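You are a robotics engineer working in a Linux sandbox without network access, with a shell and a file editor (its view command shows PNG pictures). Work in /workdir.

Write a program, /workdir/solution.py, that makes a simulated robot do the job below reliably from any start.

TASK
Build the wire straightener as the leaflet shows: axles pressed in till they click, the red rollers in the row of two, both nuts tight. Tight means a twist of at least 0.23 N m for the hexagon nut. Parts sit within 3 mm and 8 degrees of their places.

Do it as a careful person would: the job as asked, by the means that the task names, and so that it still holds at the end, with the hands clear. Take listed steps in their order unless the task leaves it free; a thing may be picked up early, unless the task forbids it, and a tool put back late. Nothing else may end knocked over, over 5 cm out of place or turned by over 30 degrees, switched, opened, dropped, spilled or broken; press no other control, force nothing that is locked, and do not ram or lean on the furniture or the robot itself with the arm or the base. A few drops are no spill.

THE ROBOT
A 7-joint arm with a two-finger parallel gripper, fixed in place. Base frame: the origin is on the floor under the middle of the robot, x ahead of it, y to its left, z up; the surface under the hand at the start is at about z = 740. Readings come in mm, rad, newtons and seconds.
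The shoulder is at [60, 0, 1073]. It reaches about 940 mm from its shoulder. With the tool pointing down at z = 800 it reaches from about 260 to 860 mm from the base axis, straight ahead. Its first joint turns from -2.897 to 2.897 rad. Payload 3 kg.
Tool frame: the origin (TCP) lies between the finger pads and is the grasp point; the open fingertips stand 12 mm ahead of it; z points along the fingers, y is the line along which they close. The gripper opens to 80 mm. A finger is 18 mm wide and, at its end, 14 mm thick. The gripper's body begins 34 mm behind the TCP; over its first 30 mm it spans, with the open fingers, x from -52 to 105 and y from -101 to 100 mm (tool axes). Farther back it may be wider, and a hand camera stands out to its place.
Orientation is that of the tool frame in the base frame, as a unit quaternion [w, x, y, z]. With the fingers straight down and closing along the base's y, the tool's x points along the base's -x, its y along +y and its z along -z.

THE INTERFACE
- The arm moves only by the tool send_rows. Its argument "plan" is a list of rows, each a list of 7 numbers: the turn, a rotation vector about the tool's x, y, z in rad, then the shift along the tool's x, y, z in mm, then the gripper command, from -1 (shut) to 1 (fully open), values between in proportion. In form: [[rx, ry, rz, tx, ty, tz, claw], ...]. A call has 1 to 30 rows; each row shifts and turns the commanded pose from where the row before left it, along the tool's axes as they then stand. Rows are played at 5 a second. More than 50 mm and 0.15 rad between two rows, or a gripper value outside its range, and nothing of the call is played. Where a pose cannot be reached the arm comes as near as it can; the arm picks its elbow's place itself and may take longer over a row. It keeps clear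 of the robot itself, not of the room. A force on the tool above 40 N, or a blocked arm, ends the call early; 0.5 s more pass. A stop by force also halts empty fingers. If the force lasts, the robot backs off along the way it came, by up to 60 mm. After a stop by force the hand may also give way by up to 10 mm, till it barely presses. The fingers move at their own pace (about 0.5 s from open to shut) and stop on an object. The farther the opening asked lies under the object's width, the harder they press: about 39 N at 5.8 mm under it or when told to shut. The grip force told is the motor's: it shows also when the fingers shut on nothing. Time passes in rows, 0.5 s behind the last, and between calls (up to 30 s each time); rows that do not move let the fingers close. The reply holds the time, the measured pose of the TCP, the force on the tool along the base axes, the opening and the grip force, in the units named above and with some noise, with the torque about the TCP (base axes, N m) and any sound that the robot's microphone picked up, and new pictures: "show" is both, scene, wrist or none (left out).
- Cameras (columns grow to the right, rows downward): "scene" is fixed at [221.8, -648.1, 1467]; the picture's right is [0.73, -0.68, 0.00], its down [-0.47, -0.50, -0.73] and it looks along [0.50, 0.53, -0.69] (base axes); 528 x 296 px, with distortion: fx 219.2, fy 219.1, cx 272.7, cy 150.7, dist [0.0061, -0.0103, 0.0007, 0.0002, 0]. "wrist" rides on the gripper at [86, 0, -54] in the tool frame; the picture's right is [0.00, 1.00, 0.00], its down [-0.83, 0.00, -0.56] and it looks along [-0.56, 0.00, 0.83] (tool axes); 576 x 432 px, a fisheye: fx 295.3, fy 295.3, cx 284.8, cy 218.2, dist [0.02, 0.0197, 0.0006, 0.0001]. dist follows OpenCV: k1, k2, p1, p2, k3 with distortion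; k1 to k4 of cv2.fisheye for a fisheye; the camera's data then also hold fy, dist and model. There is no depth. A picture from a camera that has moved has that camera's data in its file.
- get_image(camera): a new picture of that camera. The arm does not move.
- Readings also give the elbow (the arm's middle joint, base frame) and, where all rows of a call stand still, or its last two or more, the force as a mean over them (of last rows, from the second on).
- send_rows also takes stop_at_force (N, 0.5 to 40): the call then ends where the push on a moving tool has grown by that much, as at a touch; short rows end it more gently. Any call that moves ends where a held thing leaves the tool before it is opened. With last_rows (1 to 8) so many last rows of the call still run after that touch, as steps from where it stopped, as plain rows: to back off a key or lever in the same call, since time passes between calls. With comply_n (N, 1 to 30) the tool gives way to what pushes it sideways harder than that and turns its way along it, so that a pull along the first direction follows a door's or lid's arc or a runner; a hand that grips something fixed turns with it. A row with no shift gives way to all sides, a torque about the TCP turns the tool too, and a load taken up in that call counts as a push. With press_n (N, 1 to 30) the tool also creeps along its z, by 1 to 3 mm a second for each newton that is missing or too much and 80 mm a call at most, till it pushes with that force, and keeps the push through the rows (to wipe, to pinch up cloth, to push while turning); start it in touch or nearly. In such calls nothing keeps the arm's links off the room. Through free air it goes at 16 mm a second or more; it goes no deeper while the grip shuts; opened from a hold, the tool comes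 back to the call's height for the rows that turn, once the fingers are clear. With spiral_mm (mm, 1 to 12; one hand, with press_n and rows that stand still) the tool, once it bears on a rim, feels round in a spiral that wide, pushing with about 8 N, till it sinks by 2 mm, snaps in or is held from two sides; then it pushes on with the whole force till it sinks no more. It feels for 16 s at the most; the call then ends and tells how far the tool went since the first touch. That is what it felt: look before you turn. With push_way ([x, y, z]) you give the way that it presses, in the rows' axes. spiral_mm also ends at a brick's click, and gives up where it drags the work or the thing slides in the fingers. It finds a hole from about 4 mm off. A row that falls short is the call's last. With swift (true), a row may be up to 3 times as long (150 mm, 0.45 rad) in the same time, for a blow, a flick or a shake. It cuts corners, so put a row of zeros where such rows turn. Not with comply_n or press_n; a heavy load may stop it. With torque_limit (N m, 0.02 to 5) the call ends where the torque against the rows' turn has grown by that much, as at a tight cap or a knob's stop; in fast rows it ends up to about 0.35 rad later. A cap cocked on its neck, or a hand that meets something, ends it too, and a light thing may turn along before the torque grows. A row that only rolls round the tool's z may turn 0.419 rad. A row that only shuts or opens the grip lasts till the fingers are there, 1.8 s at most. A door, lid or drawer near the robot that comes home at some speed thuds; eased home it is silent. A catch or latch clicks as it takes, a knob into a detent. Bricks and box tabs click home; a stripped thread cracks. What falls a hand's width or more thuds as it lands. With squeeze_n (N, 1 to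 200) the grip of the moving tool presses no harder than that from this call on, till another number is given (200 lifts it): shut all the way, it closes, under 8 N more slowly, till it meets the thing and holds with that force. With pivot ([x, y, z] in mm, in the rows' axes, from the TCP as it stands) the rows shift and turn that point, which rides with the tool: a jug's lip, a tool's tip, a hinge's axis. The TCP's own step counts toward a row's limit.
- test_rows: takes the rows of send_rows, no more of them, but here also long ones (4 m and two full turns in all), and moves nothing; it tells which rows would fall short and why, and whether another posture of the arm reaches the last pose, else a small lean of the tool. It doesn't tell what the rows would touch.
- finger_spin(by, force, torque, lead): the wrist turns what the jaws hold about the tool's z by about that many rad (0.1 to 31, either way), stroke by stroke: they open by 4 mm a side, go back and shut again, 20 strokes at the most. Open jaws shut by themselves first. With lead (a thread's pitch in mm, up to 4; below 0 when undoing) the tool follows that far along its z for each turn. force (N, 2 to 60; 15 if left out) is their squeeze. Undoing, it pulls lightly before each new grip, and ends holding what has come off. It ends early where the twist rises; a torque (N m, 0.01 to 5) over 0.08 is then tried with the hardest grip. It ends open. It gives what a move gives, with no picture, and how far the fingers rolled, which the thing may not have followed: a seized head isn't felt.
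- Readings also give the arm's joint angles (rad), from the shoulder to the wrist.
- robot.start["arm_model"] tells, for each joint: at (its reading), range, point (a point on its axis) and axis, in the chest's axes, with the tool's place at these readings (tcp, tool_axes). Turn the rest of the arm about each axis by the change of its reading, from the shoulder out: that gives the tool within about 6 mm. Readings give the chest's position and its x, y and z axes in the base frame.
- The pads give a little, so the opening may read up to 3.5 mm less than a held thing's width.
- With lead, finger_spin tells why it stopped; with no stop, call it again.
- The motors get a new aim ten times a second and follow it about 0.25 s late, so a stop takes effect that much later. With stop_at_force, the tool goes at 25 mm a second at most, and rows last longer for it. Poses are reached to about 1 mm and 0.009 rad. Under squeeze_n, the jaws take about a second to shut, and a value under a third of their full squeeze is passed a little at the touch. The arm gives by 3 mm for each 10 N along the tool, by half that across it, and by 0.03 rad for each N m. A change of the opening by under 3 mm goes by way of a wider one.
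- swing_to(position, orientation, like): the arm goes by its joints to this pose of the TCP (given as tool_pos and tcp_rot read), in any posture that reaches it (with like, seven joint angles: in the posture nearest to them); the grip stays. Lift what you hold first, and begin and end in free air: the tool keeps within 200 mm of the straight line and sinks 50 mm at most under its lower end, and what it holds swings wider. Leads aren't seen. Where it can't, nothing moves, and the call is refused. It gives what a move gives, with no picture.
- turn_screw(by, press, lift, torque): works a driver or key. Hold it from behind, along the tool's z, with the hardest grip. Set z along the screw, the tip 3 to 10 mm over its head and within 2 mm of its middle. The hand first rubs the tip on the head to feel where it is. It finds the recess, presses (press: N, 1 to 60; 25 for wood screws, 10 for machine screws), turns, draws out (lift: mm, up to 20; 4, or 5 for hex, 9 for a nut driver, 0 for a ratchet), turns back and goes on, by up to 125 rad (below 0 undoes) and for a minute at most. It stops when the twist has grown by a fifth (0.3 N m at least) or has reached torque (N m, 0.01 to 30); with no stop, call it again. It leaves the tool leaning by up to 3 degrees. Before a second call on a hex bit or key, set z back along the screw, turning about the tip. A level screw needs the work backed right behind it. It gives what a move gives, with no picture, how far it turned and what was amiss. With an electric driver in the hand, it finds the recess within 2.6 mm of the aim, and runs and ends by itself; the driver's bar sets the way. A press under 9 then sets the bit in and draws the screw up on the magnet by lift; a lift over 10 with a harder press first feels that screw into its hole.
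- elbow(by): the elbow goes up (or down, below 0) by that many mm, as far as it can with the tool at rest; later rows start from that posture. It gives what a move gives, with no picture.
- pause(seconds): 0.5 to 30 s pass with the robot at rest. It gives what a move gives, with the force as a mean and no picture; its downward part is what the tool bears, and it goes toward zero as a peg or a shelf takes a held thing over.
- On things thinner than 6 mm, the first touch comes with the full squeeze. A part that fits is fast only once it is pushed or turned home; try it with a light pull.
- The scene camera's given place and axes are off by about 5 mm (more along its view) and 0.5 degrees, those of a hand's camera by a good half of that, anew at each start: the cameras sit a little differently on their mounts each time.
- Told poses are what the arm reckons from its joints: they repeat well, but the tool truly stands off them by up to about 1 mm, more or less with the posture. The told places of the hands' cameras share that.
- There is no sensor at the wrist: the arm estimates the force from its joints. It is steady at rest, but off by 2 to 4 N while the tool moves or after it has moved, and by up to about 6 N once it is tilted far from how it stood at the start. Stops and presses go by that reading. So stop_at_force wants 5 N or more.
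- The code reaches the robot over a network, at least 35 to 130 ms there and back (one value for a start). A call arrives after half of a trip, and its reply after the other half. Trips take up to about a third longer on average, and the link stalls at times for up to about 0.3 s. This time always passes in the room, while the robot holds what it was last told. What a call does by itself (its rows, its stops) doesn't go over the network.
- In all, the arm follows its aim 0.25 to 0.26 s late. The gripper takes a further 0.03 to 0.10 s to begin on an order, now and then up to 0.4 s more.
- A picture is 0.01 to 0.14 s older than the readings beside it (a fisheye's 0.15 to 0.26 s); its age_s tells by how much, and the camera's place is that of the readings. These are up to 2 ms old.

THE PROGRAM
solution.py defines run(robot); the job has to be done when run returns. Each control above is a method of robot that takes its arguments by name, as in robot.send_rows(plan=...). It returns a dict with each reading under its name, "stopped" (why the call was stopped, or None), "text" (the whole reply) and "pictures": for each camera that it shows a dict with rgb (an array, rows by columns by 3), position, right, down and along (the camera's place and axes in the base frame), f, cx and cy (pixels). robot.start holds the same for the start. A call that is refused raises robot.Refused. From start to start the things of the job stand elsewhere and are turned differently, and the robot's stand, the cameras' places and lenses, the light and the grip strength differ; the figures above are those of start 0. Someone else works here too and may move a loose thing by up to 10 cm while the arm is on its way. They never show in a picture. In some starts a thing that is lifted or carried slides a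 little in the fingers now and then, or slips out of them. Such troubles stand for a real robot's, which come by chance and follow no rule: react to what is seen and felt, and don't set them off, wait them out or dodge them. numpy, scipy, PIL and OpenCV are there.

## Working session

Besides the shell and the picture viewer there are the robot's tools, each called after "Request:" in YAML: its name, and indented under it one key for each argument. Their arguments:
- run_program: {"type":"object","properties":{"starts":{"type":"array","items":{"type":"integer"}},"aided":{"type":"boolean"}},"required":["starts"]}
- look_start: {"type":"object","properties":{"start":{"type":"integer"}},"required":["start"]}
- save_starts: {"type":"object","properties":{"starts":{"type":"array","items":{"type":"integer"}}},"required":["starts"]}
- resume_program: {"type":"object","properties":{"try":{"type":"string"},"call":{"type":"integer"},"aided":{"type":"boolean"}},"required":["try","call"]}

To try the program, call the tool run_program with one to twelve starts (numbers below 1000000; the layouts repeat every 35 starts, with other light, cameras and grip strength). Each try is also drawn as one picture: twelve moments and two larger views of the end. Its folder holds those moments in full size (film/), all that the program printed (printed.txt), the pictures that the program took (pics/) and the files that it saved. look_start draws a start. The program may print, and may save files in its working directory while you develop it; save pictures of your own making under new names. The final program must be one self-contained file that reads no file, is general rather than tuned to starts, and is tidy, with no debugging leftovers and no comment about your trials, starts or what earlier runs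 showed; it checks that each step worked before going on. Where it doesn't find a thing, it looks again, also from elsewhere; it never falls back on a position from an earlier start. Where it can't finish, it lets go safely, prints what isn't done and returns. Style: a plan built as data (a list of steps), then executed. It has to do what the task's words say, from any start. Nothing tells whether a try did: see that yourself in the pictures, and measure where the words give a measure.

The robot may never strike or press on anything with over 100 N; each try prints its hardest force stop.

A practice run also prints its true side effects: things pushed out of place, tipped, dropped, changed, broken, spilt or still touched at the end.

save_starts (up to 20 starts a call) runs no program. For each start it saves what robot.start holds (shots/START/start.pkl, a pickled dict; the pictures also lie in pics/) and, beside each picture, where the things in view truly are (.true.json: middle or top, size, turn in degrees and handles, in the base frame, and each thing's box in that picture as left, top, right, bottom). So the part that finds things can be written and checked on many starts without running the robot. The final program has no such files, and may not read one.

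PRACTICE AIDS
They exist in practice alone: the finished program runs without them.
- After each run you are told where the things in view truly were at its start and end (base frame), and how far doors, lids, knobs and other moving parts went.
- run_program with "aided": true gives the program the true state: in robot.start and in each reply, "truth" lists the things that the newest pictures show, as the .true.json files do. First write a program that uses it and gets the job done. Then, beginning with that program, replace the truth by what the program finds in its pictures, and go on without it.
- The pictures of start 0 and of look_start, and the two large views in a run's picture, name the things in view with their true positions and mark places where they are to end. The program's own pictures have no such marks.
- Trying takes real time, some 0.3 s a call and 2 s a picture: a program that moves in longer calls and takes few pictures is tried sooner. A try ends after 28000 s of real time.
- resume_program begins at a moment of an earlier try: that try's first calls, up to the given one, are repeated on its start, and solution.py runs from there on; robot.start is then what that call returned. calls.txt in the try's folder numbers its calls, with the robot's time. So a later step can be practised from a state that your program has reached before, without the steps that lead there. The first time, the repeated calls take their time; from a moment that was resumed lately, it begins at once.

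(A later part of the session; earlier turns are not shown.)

Request:
run_program:
  starts: [50,51,52,53,54,55,56,57,58,59]
  aided: true

```text
start 50: the program ran to its end; ended at 53 s after 34 calls; force stops 0; side effects: none; picture: runs/026_start50/film.png
truly, at the start (base frame, mm): straightener bed middle [359.0, 390.0, 800.0], turned -46.0 degrees; bronze liner middle [180.0, 566.0, 778.0], turned -159.0 degrees; silver grooved roller middle [726.0, 315.0, 776.0], turned -23.0 degrees; bronze liner middle [107.0, 458.0, 778.0], turned 155.0 degrees; silver grooved roller middle [617.0, 141.0, 776.0], turned -134.0 degrees; bronze liner middle [311.0, 720.0, 778.0], turned -57.0 degrees; silver grooved roller middle [542.0, 220.0, 776.0], turned 83.0 degrees; bronze liner middle [82.0, 524.0, 778.0], turned 10.0 degrees; red grooved roller middle [806.0, 238.0, 776.0], turned 78.0 degrees; bronze liner middle [155.0, 829.0, 778.0], turned -175.0 degrees; red grooved roller middle [819.0, 115.0, 776.0], turned 23.0 degrees; black spacer tube middle [84.0, 600.0, 778.0], turned -96.0 degrees; black spacer tube middle [173.0, 487.0, 778.0], turned -150.0 degrees; top plate middle [295.0, 256.0, 754.0], turned -52.0 degrees; roller axle middle [153.0, 744.0, 794.0], turned -47.0 degrees; roller axle middle [182.0, 714.0, 794.0], turned -47.0 degrees
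truly, at the end (base frame, mm): straightener bed middle [359.0, 390.0, 800.0], turned -46.0 degrees; bronze liner middle [180.0, 566.0, 778.0], turned -159.0 degrees; silver grooved roller middle [726.0, 315.0, 776.0], turned -23.0 degrees; bronze liner middle [107.0, 458.0, 778.0], turned 155.0 degrees; silver grooved roller middle [617.0, 141.0, 776.0], turned -134.0 degrees; bronze liner middle [311.0, 720.0, 778.0], turned -57.0 degrees; silver grooved roller middle [542.0, 220.0, 776.0], turned 83.0 degrees; bronze liner middle [82.0, 524.0, 778.0], turned 10.0 degrees; red grooved roller middle [806.0, 238.0, 776.0], turned 78.0 degrees; bronze liner middle [155.0, 829.0, 778.0], turned -175.0 degrees; red grooved roller middle [819.0, 115.0, 776.0], turned 23.0 degrees; black spacer tube middle [84.0, 600.0, 778.0], turned -96.0 degrees; black spacer tube middle [173.0, 487.0, 778.0], turned -150.0 degrees; top plate middle [295.0, 256.0, 754.0], turned -52.0 degrees; roller axle middle [153.0, 744.0, 794.0], turned -47.0 degrees; roller axle middle [182.0, 714.0, 794.0], turned -47.0 degrees
{}

start 51: the program ran to its end; ended at 55 s after 34 calls; force stops 0; side effects: none; picture: runs/026_start51/film.png
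truly, at the start (base frame, mm): straightener bed middle [403.0, 465.0, 800.0], turned -42.0 degrees; bronze liner middle [66.0, 490.0, 778.0], turned 173.0 degrees; silver grooved roller middle [738.0, 135.0, 776.0], turned -143.0 degrees; bronze liner middle [-18.0, 663.0, 778.0], turned -11.0 degrees; silver grooved roller middle [650.0, 220.0, 776.0], turned -51.0 degrees; bronze liner middle [154.0, 501.0, 778.0], turned 68.0 degrees; silver grooved roller middle [566.0, 155.0, 776.0], turned 92.0 degrees; bronze liner middle [173.0, 589.0, 778.0], turned -176.0 degrees; red grooved roller middle [584.0, 335.0, 776.0], turned -140.0 degrees; bronze liner middle [7.0, 752.0, 778.0], turned 28.0 degrees; red grooved roller middle [757.0, 269.0, 776.0], turned 64.0 degrees; black spacer tube middle [-8.0, 499.0, 778.0], turned -136.0 degrees; black spacer tube middle [208.0, 753.0, 778.0], turned 98.0 degrees; top plate middle [282.0, 331.0, 754.0], turned -32.0 degrees; roller axle middle [115.0, 750.0, 794.0], turned -43.0 degrees; roller axle middle [145.0, 722.0, 794.0], turned -43.0 degrees
truly, at the end (base frame, mm): straightener bed middle [403.0, 465.0, 800.0], turned -42.0 degrees; bronze liner middle [66.0, 490.0, 778.0], turned 173.0 degrees; silver grooved roller middle [738.0, 135.0, 776.0], turned -143.0 degrees; bronze liner middle [-18.0, 663.0, 778.0], turned -11.0 degrees; silver grooved roller middle [650.0, 220.0, 776.0], turned -51.0 degrees; bronze liner middle [154.0, 501.0, 778.0], turned 68.0 degrees; silver grooved roller middle [566.0, 155.0, 776.0], turned 92.0 degrees; bronze liner middle [173.0, 589.0, 778.0], turned -176.0 degrees; red grooved roller middle [584.0, 335.0, 776.0], turned -140.0 degrees; bronze liner middle [7.0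, 752.0, 778.0], turned 28.0 degrees; red grooved roller middle [757.0, 269.0, 776.0], turned 64.0 degrees; black spacer tube middle [-8.0, 499.0, 778.0], turned -136.0 degrees; black spacer tube middle [208.0, 753.0, 778.0], turned 98.0 degrees; top plate middle [282.0, 331.0, 754.0], turned -32.0 degrees; roller axle middle [115.0, 750.0, 794.0], turned -43.0 degrees; roller axle middle [145.0, 722.0, 794.0], turned -43.0 degrees
{'nut': 1}

start 52: the program ran to its end; ended at 55 s after 34 calls; force stops 0; side effects: none; picture: runs/026_start52/film.png
truly, at the start (base frame, mm): straightener bed middle [459.0, 313.0, 800.0], turned -45.0 degrees; bronze liner middle [595.0, 333.0, 778.0], turned -166.0 degrees; silver grooved roller middle [679.0, 232.0, 776.0], turned -22.0 degrees; bronze liner middle [250.0, 218.0, 778.0], turned -6.0 degrees; silver grooved roller middle [804.0, 184.0, 776.0], turned 123.0 degrees; bronze liner middle [74.0, 494.0, 778.0], turned 38.0 degrees; silver grooved roller middle [754.0, 40.0, 776.0], turned 151.0 degrees; bronze liner middle [190.0, 477.0, 778.0], turned -144.0 degrees; red grooved roller middle [833.0, -5.0, 776.0], turned -166.0 degrees; bronze liner middle [286.0, 503.0, 778.0], turned 33.0 degrees; red grooved roller middle [634.0, 118.0, 776.0], turned -89.0 degrees; black spacer tube middle [182.0, 672.0, 778.0], turned -32.0 degrees; black spacer tube middle [244.0, 432.0, 778.0], turned 138.0 degrees; top plate middle [375.0, 219.0, 754.0], turned -45.0 degrees; roller axle middle [272.0, 637.0, 794.0], turned -45.0 degrees; roller axle middle [301.0, 607.0, 794.0], turned -45.0 degrees
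truly, at the end (base frame, mm): straightener bed middle [459.0, 313.0, 800.0], turned -45.0 degrees; bronze liner middle [595.0, 333.0, 778.0], turned -166.0 degrees; silver grooved roller middle [679.0, 232.0, 776.0], turned -22.0 degrees; bronze liner middle [250.0, 218.0, 778.0], turned -6.0 degrees; silver grooved roller middle [804.0, 184.0, 776.0], turned 123.0 degrees; bronze liner middle [74.0, 494.0, 778.0], turned 38.0 degrees; silver grooved roller middle [754.0, 40.0, 776.0], turned 151.0 degrees; bronze liner middle [190.0, 477.0, 778.0], turned -144.0 degrees; red grooved roller middle [833.0, -5.0, 776.0], turned -166.0 degrees; bronze liner middle [286.0, 503.0, 778.0], turned 33.0 degrees; red grooved roller middle [634.0, 118.0, 776.0], turned -89.0 degrees; black spacer tube middle [182.0, 672.0, 778.0], turned -32.0 degrees; black spacer tube middle [244.0, 432.0, 778.0], turned 138.0 degrees; top plate middle [375.0, 219.0, 754.0], turned -45.0 degrees; roller axle middle [272.0, 637.0, 794.0], turned -45.0 degrees; roller axle middle [301.0, 607.0, 794.0], turned -45.0 degrees
{}

start 53: the program ran to its end; ended at 52 s after 34 calls; force stops 0; side effects: none; picture: runs/026_start53/film.png
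truly, at the start (base frame, mm): straightener bed middle [559.0, -82.0, 800.0], turned -93.0 degrees; bronze liner middle [674.0, -117.0, 778.0], turned -130.0 degrees; silver grooved roller middle [484.0, -534.0, 776.0], turned 53.0 degrees; bronze liner middle [394.0, 143.0, 778.0], turned -56.0 degrees; silver grooved roller middle [648.0, -525.0, 776.0], turned 152.0 degrees; bronze liner middle [716.0, 262.0, 778.0], turned -160.0 degrees; silver grooved roller middle [614.0, -286.0, 776.0], turned 27.0 degrees; bronze liner middle [346.0, -26.0, 778.0], turned -166.0 degrees; red grooved roller middle [725.0, -377.0, 776.0], turned 174.0 degrees; bronze liner middle [684.0, -39.0, 778.0], turned 104.0 degrees; red grooved roller middle [503.0, -316.0, 776.0], turned 142.0 degrees; black spacer tube middle [495.0, 124.0, 778.0], turned -74.0 degrees; black spacer tube middle [463.0, 224.0, 778.0], turned 96.0 degrees; top plate middle [430.0, -114.0, 754.0], turned -90.0 degrees; roller axle middle [627.0, 309.0, 794.0], turned -87.0 degrees; roller axle middle [629.0, 267.0, 794.0], turned -87.0 degrees
truly, at the end (base frame, mm): straightener bed middle [559.0, -82.0, 800.0], turned -93.0 degrees; bronze liner middle [674.0, -117.0, 778.0], turned -130.0 degrees; silver grooved roller middle [484.0, -534.0, 776.0], turned 53.0 degrees; bronze liner middle [394.0, 143.0, 778.0], turned -56.0 degrees; silver grooved roller middle [648.0, -525.0, 776.0], turned 152.0 degrees; bronze liner middle [716.0, 262.0, 778.0], turned -160.0 degrees; silver grooved roller middle [614.0, -286.0, 776.0], turned 27.0 degrees; bronze liner middle [346.0, -26.0, 778.0], turned -166.0 degrees; red grooved roller middle [725.0, -377.0, 776.0], turned 174.0 degrees; bronze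 liner middle [684.0, -39.0, 778.0], turned 104.0 degrees; red grooved roller middle [503.0, -316.0, 776.0], turned 142.0 degrees; black spacer tube middle [495.0, 124.0, 778.0], turned -74.0 degrees; black spacer tube middle [463.0, 224.0, 778.0], turned 96.0 degrees; top plate middle [430.0, -114.0, 754.0], turned -90.0 degrees; roller axle middle [627.0, 309.0, 794.0], turned -87.0 degrees; roller axle middle [629.0, 267.0, 794.0], turned -87.0 degrees
{}

start 54: the program ran to its end; ended at 53 s after 34 calls; force stops 0; side effects: none; picture: runs/026_start54/film.png
truly, at the start (base frame, mm): straightener bed middle [546.0, -1.0, 800.0], turned -89.0 degrees; bronze liner middle [746.0, 306.0, 778.0], turned -132.0 degrees; silver grooved roller middle [648.0, -206.0, 776.0], turned -93.0 degrees; bronze liner middle [728.0, 401.0, 778.0], turned 26.0 degrees; silver grooved roller middle [657.0, -458.0, 776.0], turned -98.0 degrees; bronze liner middle [695.0, 158.0, 778.0], turned -67.0 degrees; silver grooved roller middle [558.0, -224.0, 776.0], turned 42.0 degrees; bronze liner middle [650.0, 466.0, 778.0], turned 29.0 degrees; red grooved roller middle [694.0, -287.0, 776.0], turned 139.0 degrees; bronze liner middle [408.0, 327.0, 778.0], turned -48.0 degrees; red grooved roller middle [533.0, -325.0, 776.0], turned 126.0 degrees; black spacer tube middle [488.0, 315.0, 778.0], turned 118.0 degrees; black spacer tube middle [559.0, 181.0, 778.0], turned 89.0 degrees; top plate middle [408.0, 42.0, 754.0], turned -89.0 degrees; roller axle middle [615.0, 392.0, 794.0], turned -88.0 degrees; roller axle middle [617.0, 350.0, 794.0], turned -88.0 degrees
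truly, at the end (base frame, mm): straightener bed middle [546.0, -1.0, 800.0], turned -89.0 degrees; bronze liner middle [746.0, 306.0, 778.0], turned -132.0 degrees; silver grooved roller middle [648.0, -206.0, 776.0], turned -93.0 degrees; bronze liner middle [728.0, 401.0, 778.0], turned 26.0 degrees; silver grooved roller middle [657.0, -458.0, 776.0], turned -98.0 degrees; bronze liner middle [695.0, 158.0, 778.0], turned -67.0 degrees; silver grooved roller middle [558.0, -224.0, 776.0], turned 42.0 degrees; bronze liner middle [650.0, 466.0, 778.0], turned 29.0 degrees; red grooved roller middle [694.0, -287.0, 776.0], turned 139.0 degrees; bronze liner middle [408.0, 327.0, 778.0], turned -48.0 degrees; red grooved roller middle [533.0, -325.0, 776.0], turned 126.0 degrees; black spacer tube middle [488.0, 315.0, 778.0], turned 118.0 degrees; black spacer tube middle [559.0, 181.0, 778.0], turned 89.0 degrees; top plate middle [408.0, 42.0, 754.0], turned -89.0 degrees; roller axle middle [615.0, 392.0, 794.0], turned -88.0 degrees; roller axle middle [617.0, 350.0, 794.0], turned -88.0 degrees
{}

start 55: the program ran to its end; ended at 54 s after 34 calls; force stops 0; side effects: none; picture: runs/026_start55/film.png
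truly, at the start (base frame, mm): straightener bed middle [373.0, 395.0, 800.0], turned -46.0 degrees; bronze liner middle [46.0, 671.0, 778.0], turned -47.0 degrees; silver grooved roller middle [570.0, 223.0, 776.0], turned -64.0 degrees; bronze liner middle [138.0, 807.0, 778.0], turned 172.0 degrees; silver grooved roller middle [677.0, 131.0, 776.0], turned 21.0 degrees; bronze liner middle [116.0, 522.0, 778.0], turned 28.0 degrees; silver grooved roller middle [763.0, 206.0, 776.0], turned 144.0 degrees; bronze liner middle [478.0, 476.0, 778.0], turned -5.0 degrees; red grooved roller middle [495.0, 174.0, 776.0], turned -141.0 degrees; bronze liner middle [290.0, 708.0, 778.0], turned 47.0 degrees; red grooved roller middle [715.0, 294.0, 776.0], turned 126.0 degrees; black spacer tube middle [296.0, 191.0, 778.0], turned 169.0 degrees; black spacer tube middle [152.0, 598.0, 778.0], turned 25.0 degrees; top plate middle [304.0, 290.0, 754.0], turned -45.0 degrees; roller axle middle [152.0, 691.0, 794.0], turned -44.0 degrees; roller axle middle [183.0, 661.0, 794.0], turned -44.0 degrees
truly, at the end (base frame, mm): straightener bed middle [373.0, 395.0, 800.0], turned -46.0 degrees; bronze liner middle [46.0, 671.0, 778.0], turned -47.0 degrees; silver grooved roller middle [570.0, 223.0, 776.0], turned -64.0 degrees; bronze liner middle [138.0, 807.0, 778.0], turned 172.0 degrees; silver grooved roller middle [677.0, 131.0, 776.0], turned 21.0 degrees; bronze liner middle [116.0, 522.0, 778.0], turned 28.0 degrees; silver grooved roller middle [763.0, 206.0, 776.0], turned 144.0 degrees; bronze liner middle [478.0, 476.0, 778.0], turned -5.0 degrees; red grooved roller middle [495.0, 174.0, 776.0], turned -141.0 degrees; bronze liner middle [290.0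, 708.0, 778.0], turned 47.0 degrees; red grooved roller middle [715.0, 294.0, 776.0], turned 126.0 degrees; black spacer tube middle [296.0, 191.0, 778.0], turned 169.0 degrees; black spacer tube middle [152.0, 598.0, 778.0], turned 25.0 degrees; top plate middle [304.0, 290.0, 754.0], turned -45.0 degrees; roller axle middle [152.0, 691.0, 794.0], turned -44.0 degrees; roller axle middle [183.0, 661.0, 794.0], turned -44.0 degrees
{'nut': 1}

start 56: the program ran to its end; ended at 53 s after 34 calls; force stops 0; side effects: none; picture: runs/026_start56/film.png
truly, at the start (base frame, mm): straightener bed middle [407.0, 463.0, 800.0], turned -45.0 degrees; bronze liner middle [264.0, 658.0, 778.0], turned -4.0 degrees; silver grooved roller middle [614.0, 350.0, 776.0], turned -44.0 degrees; bronze liner middle [199.0, 563.0, 778.0], turned 20.0 degrees; silver grooved roller middle [695.0, 54.0, 776.0], turned 68.0 degrees; bronze liner middle [106.0, 818.0, 778.0], turned -166.0 degrees; silver grooved roller middle [538.0, 303.0, 776.0], turned -136.0 degrees; bronze liner middle [141.0, 734.0, 778.0], turned 160.0 degrees; red grooved roller middle [691.0, 320.0, 776.0], turned -122.0 degrees; bronze liner middle [209.0, 709.0, 778.0], turned 7.0 degrees; red grooved roller middle [484.0, 253.0, 776.0], turned -55.0 degrees; black spacer tube middle [254.0, 301.0, 778.0], turned 80.0 degrees; black spacer tube middle [413.0, 601.0, 778.0], turned -91.0 degrees; top plate middle [312.0, 371.0, 754.0], turned -42.0 degrees; roller axle middle [213.0, 810.0, 794.0], turned -47.0 degrees; roller axle middle [242.0, 780.0, 794.0], turned -47.0 degrees
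truly, at the end (base frame, mm): straightener bed middle [407.0, 463.0, 800.0], turned -45.0 degrees; bronze liner middle [264.0, 658.0, 778.0], turned -4.0 degrees; silver grooved roller middle [614.0, 350.0, 776.0], turned -44.0 degrees; bronze liner middle [199.0, 563.0, 778.0], turned 20.0 degrees; silver grooved roller middle [695.0, 54.0, 776.0], turned 68.0 degrees; bronze liner middle [106.0, 818.0, 778.0], turned -166.0 degrees; silver grooved roller middle [538.0, 303.0, 776.0], turned -136.0 degrees; bronze liner middle [141.0, 734.0, 778.0], turned 160.0 degrees; red grooved roller middle [691.0, 320.0, 776.0], turned -122.0 degrees; bronze liner middle [209.0, 709.0, 778.0], turned 7.0 degrees; red grooved roller middle [484.0, 253.0, 776.0], turned -55.0 degrees; black spacer tube middle [254.0, 301.0, 778.0], turned 80.0 degrees; black spacer tube middle [413.0, 601.0, 778.0], turned -91.0 degrees; top plate middle [312.0, 371.0, 754.0], turned -42.0 degrees; roller axle middle [213.0, 810.0, 794.0], turned -47.0 degrees; roller axle middle [242.0, 780.0, 794.0], turned -47.0 degrees
{}

start 57: the program ran to its end; ended at 53 s after 34 calls; force stops 0; side effects: none; picture: runs/026_start57/film.png
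truly, at the start (base frame, mm): straightener bed middle [539.0, -177.0, 800.0], turned 90.0 degrees; bronze liner middle [321.0, 152.0, 778.0], turned 143.0 degrees; silver grooved roller middle [464.0, -518.0, 776.0], turned -84.0 degrees; bronze liner middle [436.0, 228.0, 778.0], turned -4.0 degrees; silver grooved roller middle [529.0, -431.0, 776.0], turned -71.0 degrees; bronze liner middle [451.0, 110.0, 778.0], turned -97.0 degrees; silver grooved roller middle [494.0, -624.0, 776.0], turned -62.0 degrees; bronze liner middle [404.0, 28.0, 778.0], turned 144.0 degrees; red grooved roller middle [673.0, -433.0, 776.0], turned 23.0 degrees; bronze liner middle [639.0, 154.0, 778.0], turned -46.0 degrees; red grooved roller middle [678.0, -582.0, 776.0], turned 90.0 degrees; black spacer tube middle [477.0, 278.0, 778.0], turned -100.0 degrees; black spacer tube middle [560.0, 9.0, 778.0], turned 25.0 degrees; top plate middle [399.0, -183.0, 754.0], turned -82.0 degrees; roller axle middle [542.0, 261.0, 794.0], turned -85.0 degrees; roller axle middle [546.0, 220.0, 794.0], turned -85.0 degrees
truly, at the end (base frame, mm): straightener bed middle [539.0, -177.0, 800.0], turned 90.0 degrees; bronze liner middle [321.0, 152.0, 778.0], turned 143.0 degrees; silver grooved roller middle [464.0, -518.0, 776.0], turned -84.0 degrees; bronze liner middle [436.0, 228.0, 778.0], turned -4.0 degrees; silver grooved roller middle [529.0, -431.0, 776.0], turned -71.0 degrees; bronze liner middle [451.0, 110.0, 778.0], turned -97.0 degrees; silver grooved roller middle [494.0, -624.0, 776.0], turned -62.0 degrees; bronze liner middle [404.0, 28.0, 778.0], turned 144.0 degrees; red grooved roller middle [673.0, -433.0, 776.0], turned 23.0 degrees; bronze liner middle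 [639.0, 154.0, 778.0], turned -46.0 degrees; red grooved roller middle [678.0, -582.0, 776.0], turned 90.0 degrees; black spacer tube middle [477.0, 278.0, 778.0], turned -100.0 degrees; black spacer tube middle [560.0, 9.0, 778.0], turned 25.0 degrees; top plate middle [399.0, -183.0, 754.0], turned -82.0 degrees; roller axle middle [542.0, 261.0, 794.0], turned -85.0 degrees; roller axle middle [546.0, 220.0, 794.0], turned -85.0 degrees
{}

start 58: the program ran to its end; ended at 61 s after 39 calls; force stops 0; side effects: none; picture: runs/026_start58/film.png
truly, at the start (base frame, mm): straightener bed middle [482.0, 396.0, 800.0], turned -42.0 degrees; bronze liner middle [381.0, 692.0, 778.0], turned -105.0 degrees; silver grooved roller middle [714.0, 161.0, 776.0], turned -39.0 degrees; bronze liner middle [153.0, 427.0, 778.0], turned -119.0 degrees; silver grooved roller middle [869.0, 191.0, 776.0], turned 176.0 degrees; bronze liner middle [365.0, 763.0, 778.0], turned 54.0 degrees; silver grooved roller middle [657.0, 287.0, 776.0], turned 136.0 degrees; bronze liner middle [281.0, 485.0, 778.0], turned -11.0 degrees; red grooved roller middle [824.0, 78.0, 776.0], turned 157.0 degrees; bronze liner middle [161.0, 542.0, 778.0], turned 97.0 degrees; red grooved roller middle [620.0, 133.0, 776.0], turned 50.0 degrees; black spacer tube middle [292.0, 552.0, 778.0], turned 40.0 degrees; black spacer tube middle [245.0, 410.0, 778.0], turned -66.0 degrees; top plate middle [375.0, 290.0, 754.0], turned -45.0 degrees; roller axle middle [234.0, 698.0, 794.0], turned -42.0 degrees; roller axle middle [266.0, 670.0, 794.0], turned -42.0 degrees
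truly, at the end (base frame, mm): straightener bed middle [482.0, 396.0, 800.0], turned -42.0 degrees; bronze liner middle [381.0, 692.0, 778.0], turned -105.0 degrees; silver grooved roller middle [714.0, 161.0, 776.0], turned -39.0 degrees; bronze liner middle [153.0, 427.0, 778.0], turned -119.0 degrees; silver grooved roller middle [869.0, 191.0, 776.0], turned 176.0 degrees; bronze liner middle [365.0, 763.0, 778.0], turned 54.0 degrees; silver grooved roller middle [657.0, 287.0, 776.0], turned 136.0 degrees; bronze liner middle [281.0, 485.0, 778.0], turned -11.0 degrees; red grooved roller middle [824.0, 78.0, 776.0], turned 157.0 degrees; bronze liner middle [161.0, 542.0, 778.0], turned 97.0 degrees; red grooved roller middle [620.0, 133.0, 776.0], turned 50.0 degrees; black spacer tube middle [292.0, 552.0, 778.0], turned 40.0 degrees; black spacer tube middle [245.0, 410.0, 778.0], turned -66.0 degrees; top plate middle [375.0, 290.0, 754.0], turned -45.0 degrees; roller axle middle [234.0, 698.0, 794.0], turned -42.0 degrees; roller axle middle [266.0, 670.0, 794.0], turned -42.0 degrees
{}

start 59: the program ran to its end; ended at 61 s after 38 calls; force stops 0; side effects: none; picture: runs/026_start59/film.png
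truly, at the start (base frame, mm): straightener bed middle [543.0, 361.0, 800.0], turned 146.0 degrees; bronze liner middle [243.0, 431.0, 778.0], turned -131.0 degrees; silver grooved roller middle [700.0, 139.0, 776.0], turned -49.0 degrees; bronze liner middle [205.0, 614.0, 778.0], turned 120.0 degrees; silver grooved roller middle [896.0, 156.0, 776.0], turned 119.0 degrees; bronze liner middle [417.0, 664.0, 778.0], turned 43.0 degrees; silver grooved roller middle [714.0, 236.0, 776.0], turned -63.0 degrees; bronze liner middle [179.0, 516.0, 778.0], turned -34.0 degrees; red grooved roller middle [846.0, 58.0, 776.0], turned -68.0 degrees; bronze liner middle [159.0, 440.0, 778.0], turned 176.0 degrees; red grooved roller middle [847.0, 212.0, 776.0], turned -134.0 degrees; black spacer tube middle [323.0, 248.0, 778.0], turned -58.0 degrees; black spacer tube middle [346.0, 499.0, 778.0], turned -129.0 degrees; top plate middle [392.0, 282.0, 754.0], turned -45.0 degrees; roller axle middle [295.0, 680.0, 794.0], turned -57.0 degrees; roller axle middle [318.0, 644.0, 794.0], turned -57.0 degrees
truly, at the end (base frame, mm): straightener bed middle [543.0, 361.0, 800.0], turned 146.0 degrees; bronze liner middle [243.0, 431.0, 778.0], turned -131.0 degrees; silver grooved roller middle [700.0, 139.0, 776.0], turned -49.0 degrees; bronze liner middle [205.0, 614.0, 778.0], turned 120.0 degrees; silver grooved roller middle [896.0, 156.0, 776.0], turned 119.0 degrees; bronze liner middle [417.0, 664.0, 778.0], turned 43.0 degrees; silver grooved roller middle [714.0, 236.0, 776.0], turned -63.0 degrees; bronze liner middle [179.0, 516.0, 778.0], turned -34.0 degrees; red grooved roller middle [846.0, 58.0, 776.0], turned -68.0 degrees; bronze liner middle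 [159.0, 440.0, 778.0], turned 176.0 degrees; red grooved roller middle [847.0, 212.0, 776.0], turned -134.0 degrees; black spacer tube middle [323.0, 248.0, 778.0], turned -58.0 degrees; black spacer tube middle [346.0, 499.0, 778.0], turned -129.0 degrees; top plate middle [392.0, 282.0, 754.0], turned -45.0 degrees; roller axle middle [295.0, 680.0, 794.0], turned -57.0 degrees; roller axle middle [318.0, 644.0, 794.0], turned -57.0 degrees
{}
```

Request:
run_program:
  starts: [60,61,62,63,64,65,66,67,68,69]
  aided: true

```text
start 60: the program ran to its end; ended at 56 s after 36 calls; force stops 0; side effects: none; picture: runs/027_start60/film.png
truly, at the start (base frame, mm): straightener bed middle [402.0, 413.0, 800.0], turned -39.0 degrees; bronze liner middle [235.0, 743.0, 778.0], turned 77.0 degrees; silver grooved roller middle [637.0, 297.0, 776.0], turned 7.0 degrees; bronze liner middle [285.0, 831.0, 778.0], turned 146.0 degrees; silver grooved roller middle [855.0, 224.0, 776.0], turned 72.0 degrees; bronze liner middle [111.0, 555.0, 778.0], turned -164.0 degrees; silver grooved roller middle [551.0, 195.0, 776.0], turned 157.0 degrees; bronze liner middle [177.0, 449.0, 778.0], turned -42.0 degrees; red grooved roller middle [742.0, 360.0, 776.0], turned 171.0 degrees; bronze liner middle [272.0, 625.0, 778.0], turned -1.0 degrees; red grooved roller middle [703.0, 229.0, 776.0], turned -33.0 degrees; black spacer tube middle [182.0, 772.0, 778.0], turned -112.0 degrees; black spacer tube middle [138.0, 410.0, 778.0], turned 27.0 degrees; top plate middle [299.0, 286.0, 754.0], turned -44.0 degrees; roller axle middle [302.0, 706.0, 794.0], turned -48.0 degrees; roller axle middle [330.0, 674.0, 794.0], turned -48.0 degrees
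truly, at the end (base frame, mm): straightener bed middle [402.0, 413.0, 800.0], turned -39.0 degrees; bronze liner middle [235.0, 743.0, 778.0], turned 77.0 degrees; silver grooved roller middle [637.0, 297.0, 776.0], turned 7.0 degrees; bronze liner middle [285.0, 831.0, 778.0], turned 146.0 degrees; silver grooved roller middle [855.0, 224.0, 776.0], turned 72.0 degrees; bronze liner middle [111.0, 555.0, 778.0], turned -164.0 degrees; silver grooved roller middle [551.0, 195.0, 776.0], turned 157.0 degrees; bronze liner middle [177.0, 449.0, 778.0], turned -42.0 degrees; red grooved roller middle [742.0, 360.0, 776.0], turned 171.0 degrees; bronze liner middle [272.0, 625.0, 778.0], turned -1.0 degrees; red grooved roller middle [703.0, 229.0, 776.0], turned -33.0 degrees; black spacer tube middle [182.0, 772.0, 778.0], turned -112.0 degrees; black spacer tube middle [138.0, 410.0, 778.0], turned 27.0 degrees; top plate middle [299.0, 286.0, 754.0], turned -44.0 degrees; roller axle middle [302.0, 706.0, 794.0], turned -48.0 degrees; roller axle middle [330.0, 674.0, 794.0], turned -48.0 degrees
{}

start 61: the program ran to its end; ended at 54 s after 34 calls; force stops 0; side effects: none; picture: runs/027_start61/film.png
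truly, at the start (base frame, mm): straightener bed middle [447.0, 328.0, 800.0], turned -41.0 degrees; bronze liner middle [37.0, 491.0, 778.0], turned 71.0 degrees; silver grooved roller middle [601.0, 345.0, 776.0], turned -34.0 degrees; bronze liner middle [183.0, 498.0, 778.0], turned 107.0 degrees; silver grooved roller middle [842.0, 39.0, 776.0], turned 111.0 degrees; bronze liner middle [259.0, 529.0, 778.0], turned 65.0 degrees; silver grooved roller middle [673.0, -1.0, 776.0], turned -139.0 degrees; bronze liner middle [118.0, 609.0, 778.0], turned -120.0 degrees; red grooved roller middle [703.0, 106.0, 776.0], turned -107.0 degrees; bronze liner middle [155.0, 435.0, 778.0], turned -158.0 degrees; red grooved roller middle [814.0, 169.0, 776.0], turned -120.0 degrees; black spacer tube middle [199.0, 358.0, 778.0], turned -50.0 degrees; black spacer tube middle [88.0, 462.0, 778.0], turned -98.0 degrees; top plate middle [339.0, 255.0, 754.0], turned -45.0 degrees; roller axle middle [278.0, 660.0, 794.0], turned -47.0 degrees; roller axle middle [307.0, 630.0, 794.0], turned -47.0 degrees
truly, at the end (base frame, mm): straightener bed middle [447.0, 328.0, 800.0], turned -41.0 degrees; bronze liner middle [37.0, 491.0, 778.0], turned 71.0 degrees; silver grooved roller middle [601.0, 345.0, 776.0], turned -34.0 degrees; bronze liner middle [183.0, 498.0, 778.0], turned 107.0 degrees; silver grooved roller middle [842.0, 39.0, 776.0], turned 111.0 degrees; bronze liner middle [259.0, 529.0, 778.0], turned 65.0 degrees; silver grooved roller middle [673.0, -1.0, 776.0], turned -139.0 degrees; bronze liner middle [118.0, 609.0, 778.0], turned -120.0 degrees; red grooved roller middle [703.0, 106.0, 776.0], turned -107.0 degrees; bronze liner middle [155.0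, 435.0, 778.0], turned -158.0 degrees; red grooved roller middle [814.0, 169.0, 776.0], turned -120.0 degrees; black spacer tube middle [199.0, 358.0, 778.0], turned -50.0 degrees; black spacer tube middle [88.0, 462.0, 778.0], turned -98.0 degrees; top plate middle [339.0, 255.0, 754.0], turned -45.0 degrees; roller axle middle [278.0, 660.0, 794.0], turned -47.0 degrees; roller axle middle [307.0, 630.0, 794.0], turned -47.0 degrees
{}

start 62: the program ran to its end; ended at 54 s after 34 calls; force stops 0; side effects: none; picture: runs/027_start62/film.png
truly, at the start (base frame, mm): straightener bed middle [514.0, -146.0, 800.0], turned -87.0 degrees; bronze liner middle [651.0, -146.0, 778.0], turned 100.0 degrees; silver grooved roller middle [678.0, -432.0, 776.0], turned 172.0 degrees; bronze liner middle [413.0, 69.0, 778.0], turned 136.0 degrees; silver grooved roller middle [642.0, -622.0, 776.0], turned 93.0 degrees; bronze liner middle [416.0, 191.0, 778.0], turned 68.0 degrees; silver grooved roller middle [558.0, -352.0, 776.0], turned -28.0 degrees; bronze liner middle [475.0, 226.0, 778.0], turned -82.0 degrees; red grooved roller middle [583.0, -454.0, 776.0], turned -95.0 degrees; bronze liner middle [486.0, 88.0, 778.0], turned 161.0 degrees; red grooved roller middle [611.0, -527.0, 776.0], turned 1.0 degrees; black spacer tube middle [686.0, 111.0, 778.0], turned -95.0 degrees; black spacer tube middle [336.0, 188.0, 778.0], turned -30.0 degrees; top plate middle [346.0, -186.0, 754.0], turned -107.0 degrees; roller axle middle [580.0, 224.0, 794.0], turned -90.0 degrees; roller axle middle [580.0, 182.0, 794.0], turned -90.0 degrees
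truly, at the end (base frame, mm): straightener bed middle [514.0, -146.0, 800.0], turned -87.0 degrees; bronze liner middle [651.0, -146.0, 778.0], turned 100.0 degrees; silver grooved roller middle [678.0, -432.0, 776.0], turned 172.0 degrees; bronze liner middle [413.0, 69.0, 778.0], turned 136.0 degrees; silver grooved roller middle [642.0, -622.0, 776.0], turned 93.0 degrees; bronze liner middle [416.0, 191.0, 778.0], turned 68.0 degrees; silver grooved roller middle [558.0, -352.0, 776.0], turned -28.0 degrees; bronze liner middle [475.0, 226.0, 778.0], turned -82.0 degrees; red grooved roller middle [583.0, -454.0, 776.0], turned -95.0 degrees; bronze liner middle [486.0, 88.0, 778.0], turned 161.0 degrees; red grooved roller middle [611.0, -527.0, 776.0], turned 1.0 degrees; black spacer tube middle [686.0, 111.0, 778.0], turned -95.0 degrees; black spacer tube middle [336.0, 188.0, 778.0], turned -30.0 degrees; top plate middle [346.0, -186.0, 754.0], turned -107.0 degrees; roller axle middle [580.0, 224.0, 794.0], turned -90.0 degrees; roller axle middle [580.0, 182.0, 794.0], turned -90.0 degrees
{}

start 63: the program ran to its end; ended at 58 s after 36 calls; force stops 0; side effects: none; picture: runs/027_start63/film.png
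truly, at the start (base frame, mm): straightener bed middle [348.0, 466.0, 800.0], turned -50.0 degrees; bronze liner middle [28.0, 610.0, 778.0], turned 127.0 degrees; silver grooved roller middle [561.0, 342.0, 776.0], turned 171.0 degrees; bronze liner middle [39.0, 517.0, 778.0], turned 165.0 degrees; silver grooved roller middle [609.0, 236.0, 776.0], turned 86.0 degrees; bronze liner middle [-28.0, 561.0, 778.0], turned -103.0 degrees; silver grooved roller middle [468.0, 219.0, 776.0], turned 163.0 degrees; bronze liner middle [104.0, 572.0, 778.0], turned -7.0 degrees; red grooved roller middle [641.0, 373.0, 776.0], turned 139.0 degrees; bronze liner middle [-46.0, 771.0, 778.0], turned -104.0 degrees; red grooved roller middle [558.0, 146.0, 776.0], turned -111.0 degrees; black spacer tube middle [84.0, 465.0, 778.0], turned 131.0 degrees; black spacer tube middle [369.0, 623.0, 778.0], turned -11.0 degrees; top plate middle [219.0, 343.0, 754.0], turned -41.0 degrees; roller axle middle [86.0, 751.0, 794.0], turned -42.0 degrees; roller axle middle [117.0, 722.0, 794.0], turned -42.0 degrees
truly, at the end (base frame, mm): straightener bed middle [348.0, 466.0, 800.0], turned -50.0 degrees; bronze liner middle [28.0, 610.0, 778.0], turned 127.0 degrees; silver grooved roller middle [561.0, 342.0, 776.0], turned 171.0 degrees; bronze liner middle [39.0, 517.0, 778.0], turned 165.0 degrees; silver grooved roller middle [609.0, 236.0, 776.0], turned 86.0 degrees; bronze liner middle [-28.0, 561.0, 778.0], turned -103.0 degrees; silver grooved roller middle [468.0, 219.0, 776.0], turned 163.0 degrees; bronze liner middle [104.0, 572.0, 778.0], turned -7.0 degrees; red grooved roller middle [641.0, 373.0, 776.0], turned 139.0 degrees; bronze liner middle [-46.0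, 771.0, 778.0], turned -104.0 degrees; red grooved roller middle [558.0, 146.0, 776.0], turned -111.0 degrees; black spacer tube middle [84.0, 465.0, 778.0], turned 131.0 degrees; black spacer tube middle [369.0, 623.0, 778.0], turned -11.0 degrees; top plate middle [219.0, 343.0, 754.0], turned -41.0 degrees; roller axle middle [86.0, 751.0, 794.0], turned -42.0 degrees; roller axle middle [117.0, 722.0, 794.0], turned -42.0 degrees
{}

start 64: the program ran to its end; ended at 52 s after 34 calls; force stops 0; side effects: none; picture: runs/027_start64/film.png
truly, at the start (base frame, mm): straightener bed middle [407.0, 392.0, 800.0], turned -45.0 degrees; bronze liner middle [461.0, 475.0, 778.0], turned 134.0 degrees; silver grooved roller middle [751.0, 71.0, 776.0], turned -24.0 degrees; bronze liner middle [338.0, 672.0, 778.0], turned 44.0 degrees; silver grooved roller middle [703.0, 203.0, 776.0], turned -65.0 degrees; bronze liner middle [82.0, 461.0, 778.0], turned 180.0 degrees; silver grooved roller middle [751.0, 315.0, 776.0], turned -126.0 degrees; bronze liner middle [130.0, 497.0, 778.0], turned -147.0 degrees; red grooved roller middle [579.0, 197.0, 776.0], turned -67.0 degrees; bronze liner middle [352.0, 586.0, 778.0], turned 43.0 degrees; red grooved roller middle [646.0, 262.0, 776.0], turned -45.0 degrees; black spacer tube middle [115.0, 598.0, 778.0], turned -179.0 degrees; black spacer tube middle [301.0, 707.0, 778.0], turned -126.0 degrees; top plate middle [278.0, 321.0, 754.0], turned -39.0 degrees; roller axle middle [175.0, 740.0, 794.0], turned -68.0 degrees; roller axle middle [191.0, 701.0, 794.0], turned -68.0 degrees
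truly, at the end (base frame, mm): straightener bed middle [407.0, 392.0, 800.0], turned -45.0 degrees; bronze liner middle [461.0, 475.0, 778.0], turned 134.0 degrees; silver grooved roller middle [751.0, 71.0, 776.0], turned -24.0 degrees; bronze liner middle [338.0, 672.0, 778.0], turned 44.0 degrees; silver grooved roller middle [703.0, 203.0, 776.0], turned -65.0 degrees; bronze liner middle [82.0, 461.0, 778.0], turned 180.0 degrees; silver grooved roller middle [751.0, 315.0, 776.0], turned -126.0 degrees; bronze liner middle [130.0, 497.0, 778.0], turned -147.0 degrees; red grooved roller middle [579.0, 197.0, 776.0], turned -67.0 degrees; bronze liner middle [352.0, 586.0, 778.0], turned 43.0 degrees; red grooved roller middle [646.0, 262.0, 776.0], turned -45.0 degrees; black spacer tube middle [115.0, 598.0, 778.0], turned -179.0 degrees; black spacer tube middle [301.0, 707.0, 778.0], turned -126.0 degrees; top plate middle [278.0, 321.0, 754.0], turned -39.0 degrees; roller axle middle [175.0, 740.0, 794.0], turned -68.0 degrees; roller axle middle [191.0, 701.0, 794.0], turned -68.0 degrees
{}

start 65: the program ran to its end; ended at 52 s after 34 calls; force stops 0; side effects: none; picture: runs/027_start65/film.png
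truly, at the start (base frame, mm): straightener bed middle [513.0, 357.0, 800.0], turned -45.0 degrees; bronze liner middle [236.0, 343.0, 778.0], turned 44.0 degrees; silver grooved roller middle [629.0, 387.0, 776.0], turned -144.0 degrees; bronze liner middle [360.0, 780.0, 778.0], turned 29.0 degrees; silver grooved roller middle [810.0, 45.0, 776.0], turned 11.0 degrees; bronze liner middle [306.0, 473.0, 778.0], turned 153.0 degrees; silver grooved roller middle [597.0, 142.0, 776.0], turned -55.0 degrees; bronze liner middle [541.0, 496.0, 778.0], turned 48.0 degrees; red grooved roller middle [795.0, 220.0, 776.0], turned 84.0 degrees; bronze liner middle [189.0, 508.0, 778.0], turned -92.0 degrees; red grooved roller middle [684.0, 198.0, 776.0], turned -165.0 degrees; black spacer tube middle [192.0, 389.0, 778.0], turned -89.0 degrees; black spacer tube middle [246.0, 458.0, 778.0], turned -19.0 degrees; top plate middle [414.0, 253.0, 754.0], turned -38.0 degrees; roller axle middle [280.0, 641.0, 794.0], turned -31.0 degrees; roller axle middle [316.0, 619.0, 794.0], turned -31.0 degrees
truly, at the end (base frame, mm): straightener bed middle [513.0, 357.0, 800.0], turned -45.0 degrees; bronze liner middle [236.0, 343.0, 778.0], turned 44.0 degrees; silver grooved roller middle [629.0, 387.0, 776.0], turned -144.0 degrees; bronze liner middle [360.0, 780.0, 778.0], turned 29.0 degrees; silver grooved roller middle [810.0, 45.0, 776.0], turned 11.0 degrees; bronze liner middle [306.0, 473.0, 778.0], turned 153.0 degrees; silver grooved roller middle [597.0, 142.0, 776.0], turned -55.0 degrees; bronze liner middle [541.0, 496.0, 778.0], turned 48.0 degrees; red grooved roller middle [795.0, 220.0, 776.0], turned 84.0 degrees; bronze liner middle [189.0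, 508.0, 778.0], turned -92.0 degrees; red grooved roller middle [684.0, 198.0, 776.0], turned -165.0 degrees; black spacer tube middle [192.0, 389.0, 778.0], turned -89.0 degrees; black spacer tube middle [246.0, 458.0, 778.0], turned -19.0 degrees; top plate middle [414.0, 253.0, 754.0], turned -38.0 degrees; roller axle middle [280.0, 641.0, 794.0], turned -31.0 degrees; roller axle middle [316.0, 619.0, 794.0], turned -31.0 degrees
{}

start 66: the program ran to its end; ended at 53 s after 34 calls; force stops 0; side effects: none; picture: runs/027_start66/film.png
truly, at the start (base frame, mm): straightener bed middle [432.0, 423.0, 800.0], turned -47.0 degrees; bronze liner middle [126.0, 626.0, 778.0], turned -128.0 degrees; silver grooved roller middle [818.0, 303.0, 776.0], turned 148.0 degrees; bronze liner middle [296.0, 827.0, 778.0], turned -67.0 degrees; silver grooved roller middle [574.0, 249.0, 776.0], turned 19.0 degrees; bronze liner middle [86.0, 482.0, 778.0], turned 14.0 degrees; silver grooved roller middle [735.0, 256.0, 776.0], turned -37.0 degrees; bronze liner middle [218.0, 538.0, 778.0], turned 121.0 degrees; red grooved roller middle [824.0, 145.0, 776.0], turned 74.0 degrees; bronze liner middle [37.0, 559.0, 778.0], turned -17.0 degrees; red grooved roller middle [701.0, 141.0, 776.0], turned 11.0 degrees; black spacer tube middle [230.0, 777.0, 778.0], turned -101.0 degrees; black spacer tube middle [215.0, 339.0, 778.0], turned 58.0 degrees; top plate middle [347.0, 321.0, 754.0], turned -47.0 degrees; roller axle middle [136.0, 711.0, 794.0], turned -41.0 degrees; roller axle middle [168.0, 684.0, 794.0], turned -41.0 degrees
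truly, at the end (base frame, mm): straightener bed middle [432.0, 423.0, 800.0], turned -47.0 degrees; bronze liner middle [126.0, 626.0, 778.0], turned -128.0 degrees; silver grooved roller middle [818.0, 303.0, 776.0], turned 148.0 degrees; bronze liner middle [296.0, 827.0, 778.0], turned -67.0 degrees; silver grooved roller middle [574.0, 249.0, 776.0], turned 19.0 degrees; bronze liner middle [86.0, 482.0, 778.0], turned 14.0 degrees; silver grooved roller middle [735.0, 256.0, 776.0], turned -37.0 degrees; bronze liner middle [218.0, 538.0, 778.0], turned 121.0 degrees; red grooved roller middle [824.0, 145.0, 776.0], turned 74.0 degrees; bronze liner middle [37.0, 559.0, 778.0], turned -17.0 degrees; red grooved roller middle [701.0, 141.0, 776.0], turned 11.0 degrees; black spacer tube middle [230.0, 777.0, 778.0], turned -101.0 degrees; black spacer tube middle [215.0, 339.0, 778.0], turned 58.0 degrees; top plate middle [347.0, 321.0, 754.0], turned -47.0 degrees; roller axle middle [136.0, 711.0, 794.0], turned -41.0 degrees; roller axle middle [168.0, 684.0, 794.0], turned -41.0 degrees
{}

start 67: the program ran to its end; ended at 55 s after 34 calls; force stops 0; side effects: none; picture: runs/027_start67/film.png
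truly, at the start (base frame, mm): straightener bed middle [352.0, 456.0, 800.0], turned -43.0 degrees; bronze liner middle [80.0, 748.0, 778.0], turned 9.0 degrees; silver grooved roller middle [515.0, 332.0, 776.0], turned -15.0 degrees; bronze liner middle [437.0, 524.0, 778.0], turned -43.0 degrees; silver grooved roller middle [620.0, 371.0, 776.0], turned -138.0 degrees; bronze liner middle [48.0, 511.0, 778.0], turned 115.0 degrees; silver grooved roller middle [551.0, 204.0, 776.0], turned 90.0 degrees; bronze liner middle [165.0, 650.0, 778.0], turned -46.0 degrees; red grooved roller middle [583.0, 287.0, 776.0], turned -43.0 degrees; bronze liner middle [9.0, 606.0, 778.0], turned 36.0 degrees; red grooved roller middle [661.0, 162.0, 776.0], turned -53.0 degrees; black spacer tube middle [62.0, 401.0, 778.0], turned 48.0 degrees; black spacer tube middle [1.0, 683.0, 778.0], turned -158.0 degrees; top plate middle [249.0, 358.0, 754.0], turned -50.0 degrees; roller axle middle [120.0, 838.0, 794.0], turned -41.0 degrees; roller axle middle [152.0, 810.0, 794.0], turned -41.0 degrees
truly, at the end (base frame, mm): straightener bed middle [352.0, 456.0, 800.0], turned -43.0 degrees; bronze liner middle [80.0, 748.0, 778.0], turned 9.0 degrees; silver grooved roller middle [515.0, 332.0, 776.0], turned -15.0 degrees; bronze liner middle [437.0, 524.0, 778.0], turned -43.0 degrees; silver grooved roller middle [620.0, 371.0, 776.0], turned -138.0 degrees; bronze liner middle [48.0, 511.0, 778.0], turned 115.0 degrees; silver grooved roller middle [551.0, 204.0, 776.0], turned 90.0 degrees; bronze liner middle [165.0, 650.0, 778.0], turned -46.0 degrees; red grooved roller middle [583.0, 287.0, 776.0], turned -43.0 degrees; bronze liner middle [9.0, 606.0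, 778.0], turned 36.0 degrees; red grooved roller middle [661.0, 162.0, 776.0], turned -53.0 degrees; black spacer tube middle [62.0, 401.0, 778.0], turned 48.0 degrees; black spacer tube middle [1.0, 683.0, 778.0], turned -158.0 degrees; top plate middle [249.0, 358.0, 754.0], turned -50.0 degrees; roller axle middle [120.0, 838.0, 794.0], turned -41.0 degrees; roller axle middle [152.0, 810.0, 794.0], turned -41.0 degrees
{'axle': 1}

start 68: the program ran to its end; ended at 53 s after 34 calls; force stops 0; side effects: none; picture: runs/027_start68/film.png
truly, at the start (base frame, mm): straightener bed middle [469.0, 316.0, 800.0], turned -40.0 degrees; bronze liner middle [53.0, 632.0, 778.0], turned -22.0 degrees; silver grooved roller middle [733.0, 261.0, 776.0], turned -11.0 degrees; bronze liner middle [177.0, 608.0, 778.0], turned 65.0 degrees; silver grooved roller middle [678.0, -52.0, 776.0], turned 156.0 degrees; bronze liner middle [494.0, 478.0, 778.0], turned 133.0 degrees; silver grooved roller middle [434.0, 170.0, 776.0], turned -81.0 degrees; bronze liner middle [169.0, 521.0, 778.0], turned -139.0 degrees; red grooved roller middle [844.0, 208.0, 776.0], turned 37.0 degrees; bronze liner middle [308.0, 746.0, 778.0], turned 114.0 degrees; red grooved roller middle [780.0, 65.0, 776.0], turned 83.0 degrees; black spacer tube middle [221.0, 580.0, 778.0], turned -135.0 degrees; black spacer tube middle [276.0, 480.0, 778.0], turned -158.0 degrees; top plate middle [126.0, 425.0, 754.0], turned -52.0 degrees; roller axle middle [216.0, 675.0, 794.0], turned -45.0 degrees; roller axle middle [246.0, 645.0, 794.0], turned -45.0 degrees
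truly, at the end (base frame, mm): straightener bed middle [469.0, 316.0, 800.0], turned -40.0 degrees; bronze liner middle [53.0, 632.0, 778.0], turned -22.0 degrees; silver grooved roller middle [733.0, 261.0, 776.0], turned -11.0 degrees; silver grooved roller middle [678.0, -52.0, 776.0], turned 156.0 degrees; bronze liner middle [494.0, 478.0, 778.0], turned 133.0 degrees; silver grooved roller middle [434.0, 170.0, 776.0], turned -81.0 degrees; bronze liner middle [169.0, 521.0, 778.0], turned -139.0 degrees; red grooved roller middle [844.0, 208.0, 776.0], turned 37.0 degrees; bronze liner middle [308.0, 746.0, 778.0], turned 114.0 degrees; red grooved roller middle [780.0, 65.0, 776.0], turned 83.0 degrees; black spacer tube middle [221.0, 580.0, 778.0], turned -135.0 degrees; black spacer tube middle [276.0, 480.0, 778.0], turned -158.0 degrees; top plate middle [126.0, 425.0, 754.0], turned -52.0 degrees; roller axle middle [216.0, 675.0, 794.0], turned -45.0 degrees; roller axle middle [246.0, 645.0, 794.0], turned -45.0 degrees; roller axle middle [276.0, 615.0, 794.0], turned -45.0 degrees
{}

start 69: the program ran to its end; ended at 58 s after 36 calls; force stops 0; side effects: none; picture: runs/027_start69/film.png
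truly, at the start (base frame, mm): straightener bed middle [409.0, 399.0, 800.0], turned -48.0 degrees; bronze liner middle [286.0, 672.0, 778.0], turned -138.0 degrees; silver grooved roller middle [629.0, 232.0, 776.0], turned -154.0 degrees; bronze liner middle [95.0, 483.0, 778.0], turned -12.0 degrees; silver grooved roller middle [754.0, 313.0, 776.0], turned 35.0 degrees; bronze liner middle [136.0, 791.0, 778.0], turned -147.0 degrees; silver grooved roller middle [530.0, 146.0, 776.0], turned -132.0 degrees; bronze liner middle [275.0, 737.0, 778.0], turned 105.0 degrees; red grooved roller middle [794.0, 243.0, 776.0], turned 127.0 degrees; bronze liner middle [168.0, 446.0, 778.0], turned 105.0 degrees; red grooved roller middle [736.0, 165.0, 776.0], turned -161.0 degrees; black spacer tube middle [218.0, 530.0, 778.0], turned -65.0 degrees; black spacer tube middle [152.0, 585.0, 778.0], turned 157.0 degrees; top plate middle [288.0, 284.0, 754.0], turned 143.0 degrees; roller axle middle [179.0, 678.0, 794.0], turned -45.0 degrees; roller axle middle [209.0, 648.0, 794.0], turned -45.0 degrees
truly, at the end (base frame, mm): straightener bed middle [409.0, 399.0, 800.0], turned -48.0 degrees; bronze liner middle [286.0, 672.0, 778.0], turned -138.0 degrees; silver grooved roller middle [629.0, 232.0, 776.0], turned -154.0 degrees; bronze liner middle [95.0, 483.0, 778.0], turned -12.0 degrees; silver grooved roller middle [754.0, 313.0, 776.0], turned 35.0 degrees; bronze liner middle [136.0, 791.0, 778.0], turned -147.0 degrees; silver grooved roller middle [530.0, 146.0, 776.0], turned -132.0 degrees; bronze liner middle [275.0, 737.0, 778.0], turned 105.0 degrees; red grooved roller middle [794.0, 243.0, 776.0], turned 127.0 degrees; bronze liner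 middle [168.0, 446.0, 778.0], turned 105.0 degrees; red grooved roller middle [736.0, 165.0, 776.0], turned -161.0 degrees; black spacer tube middle [218.0, 530.0, 778.0], turned -65.0 degrees; black spacer tube middle [152.0, 585.0, 778.0], turned 157.0 degrees; top plate middle [288.0, 284.0, 754.0], turned 143.0 degrees; roller axle middle [179.0, 678.0, 794.0], turned -45.0 degrees; roller axle middle [209.0, 648.0, 794.0], turned -45.0 degrees
{}
```

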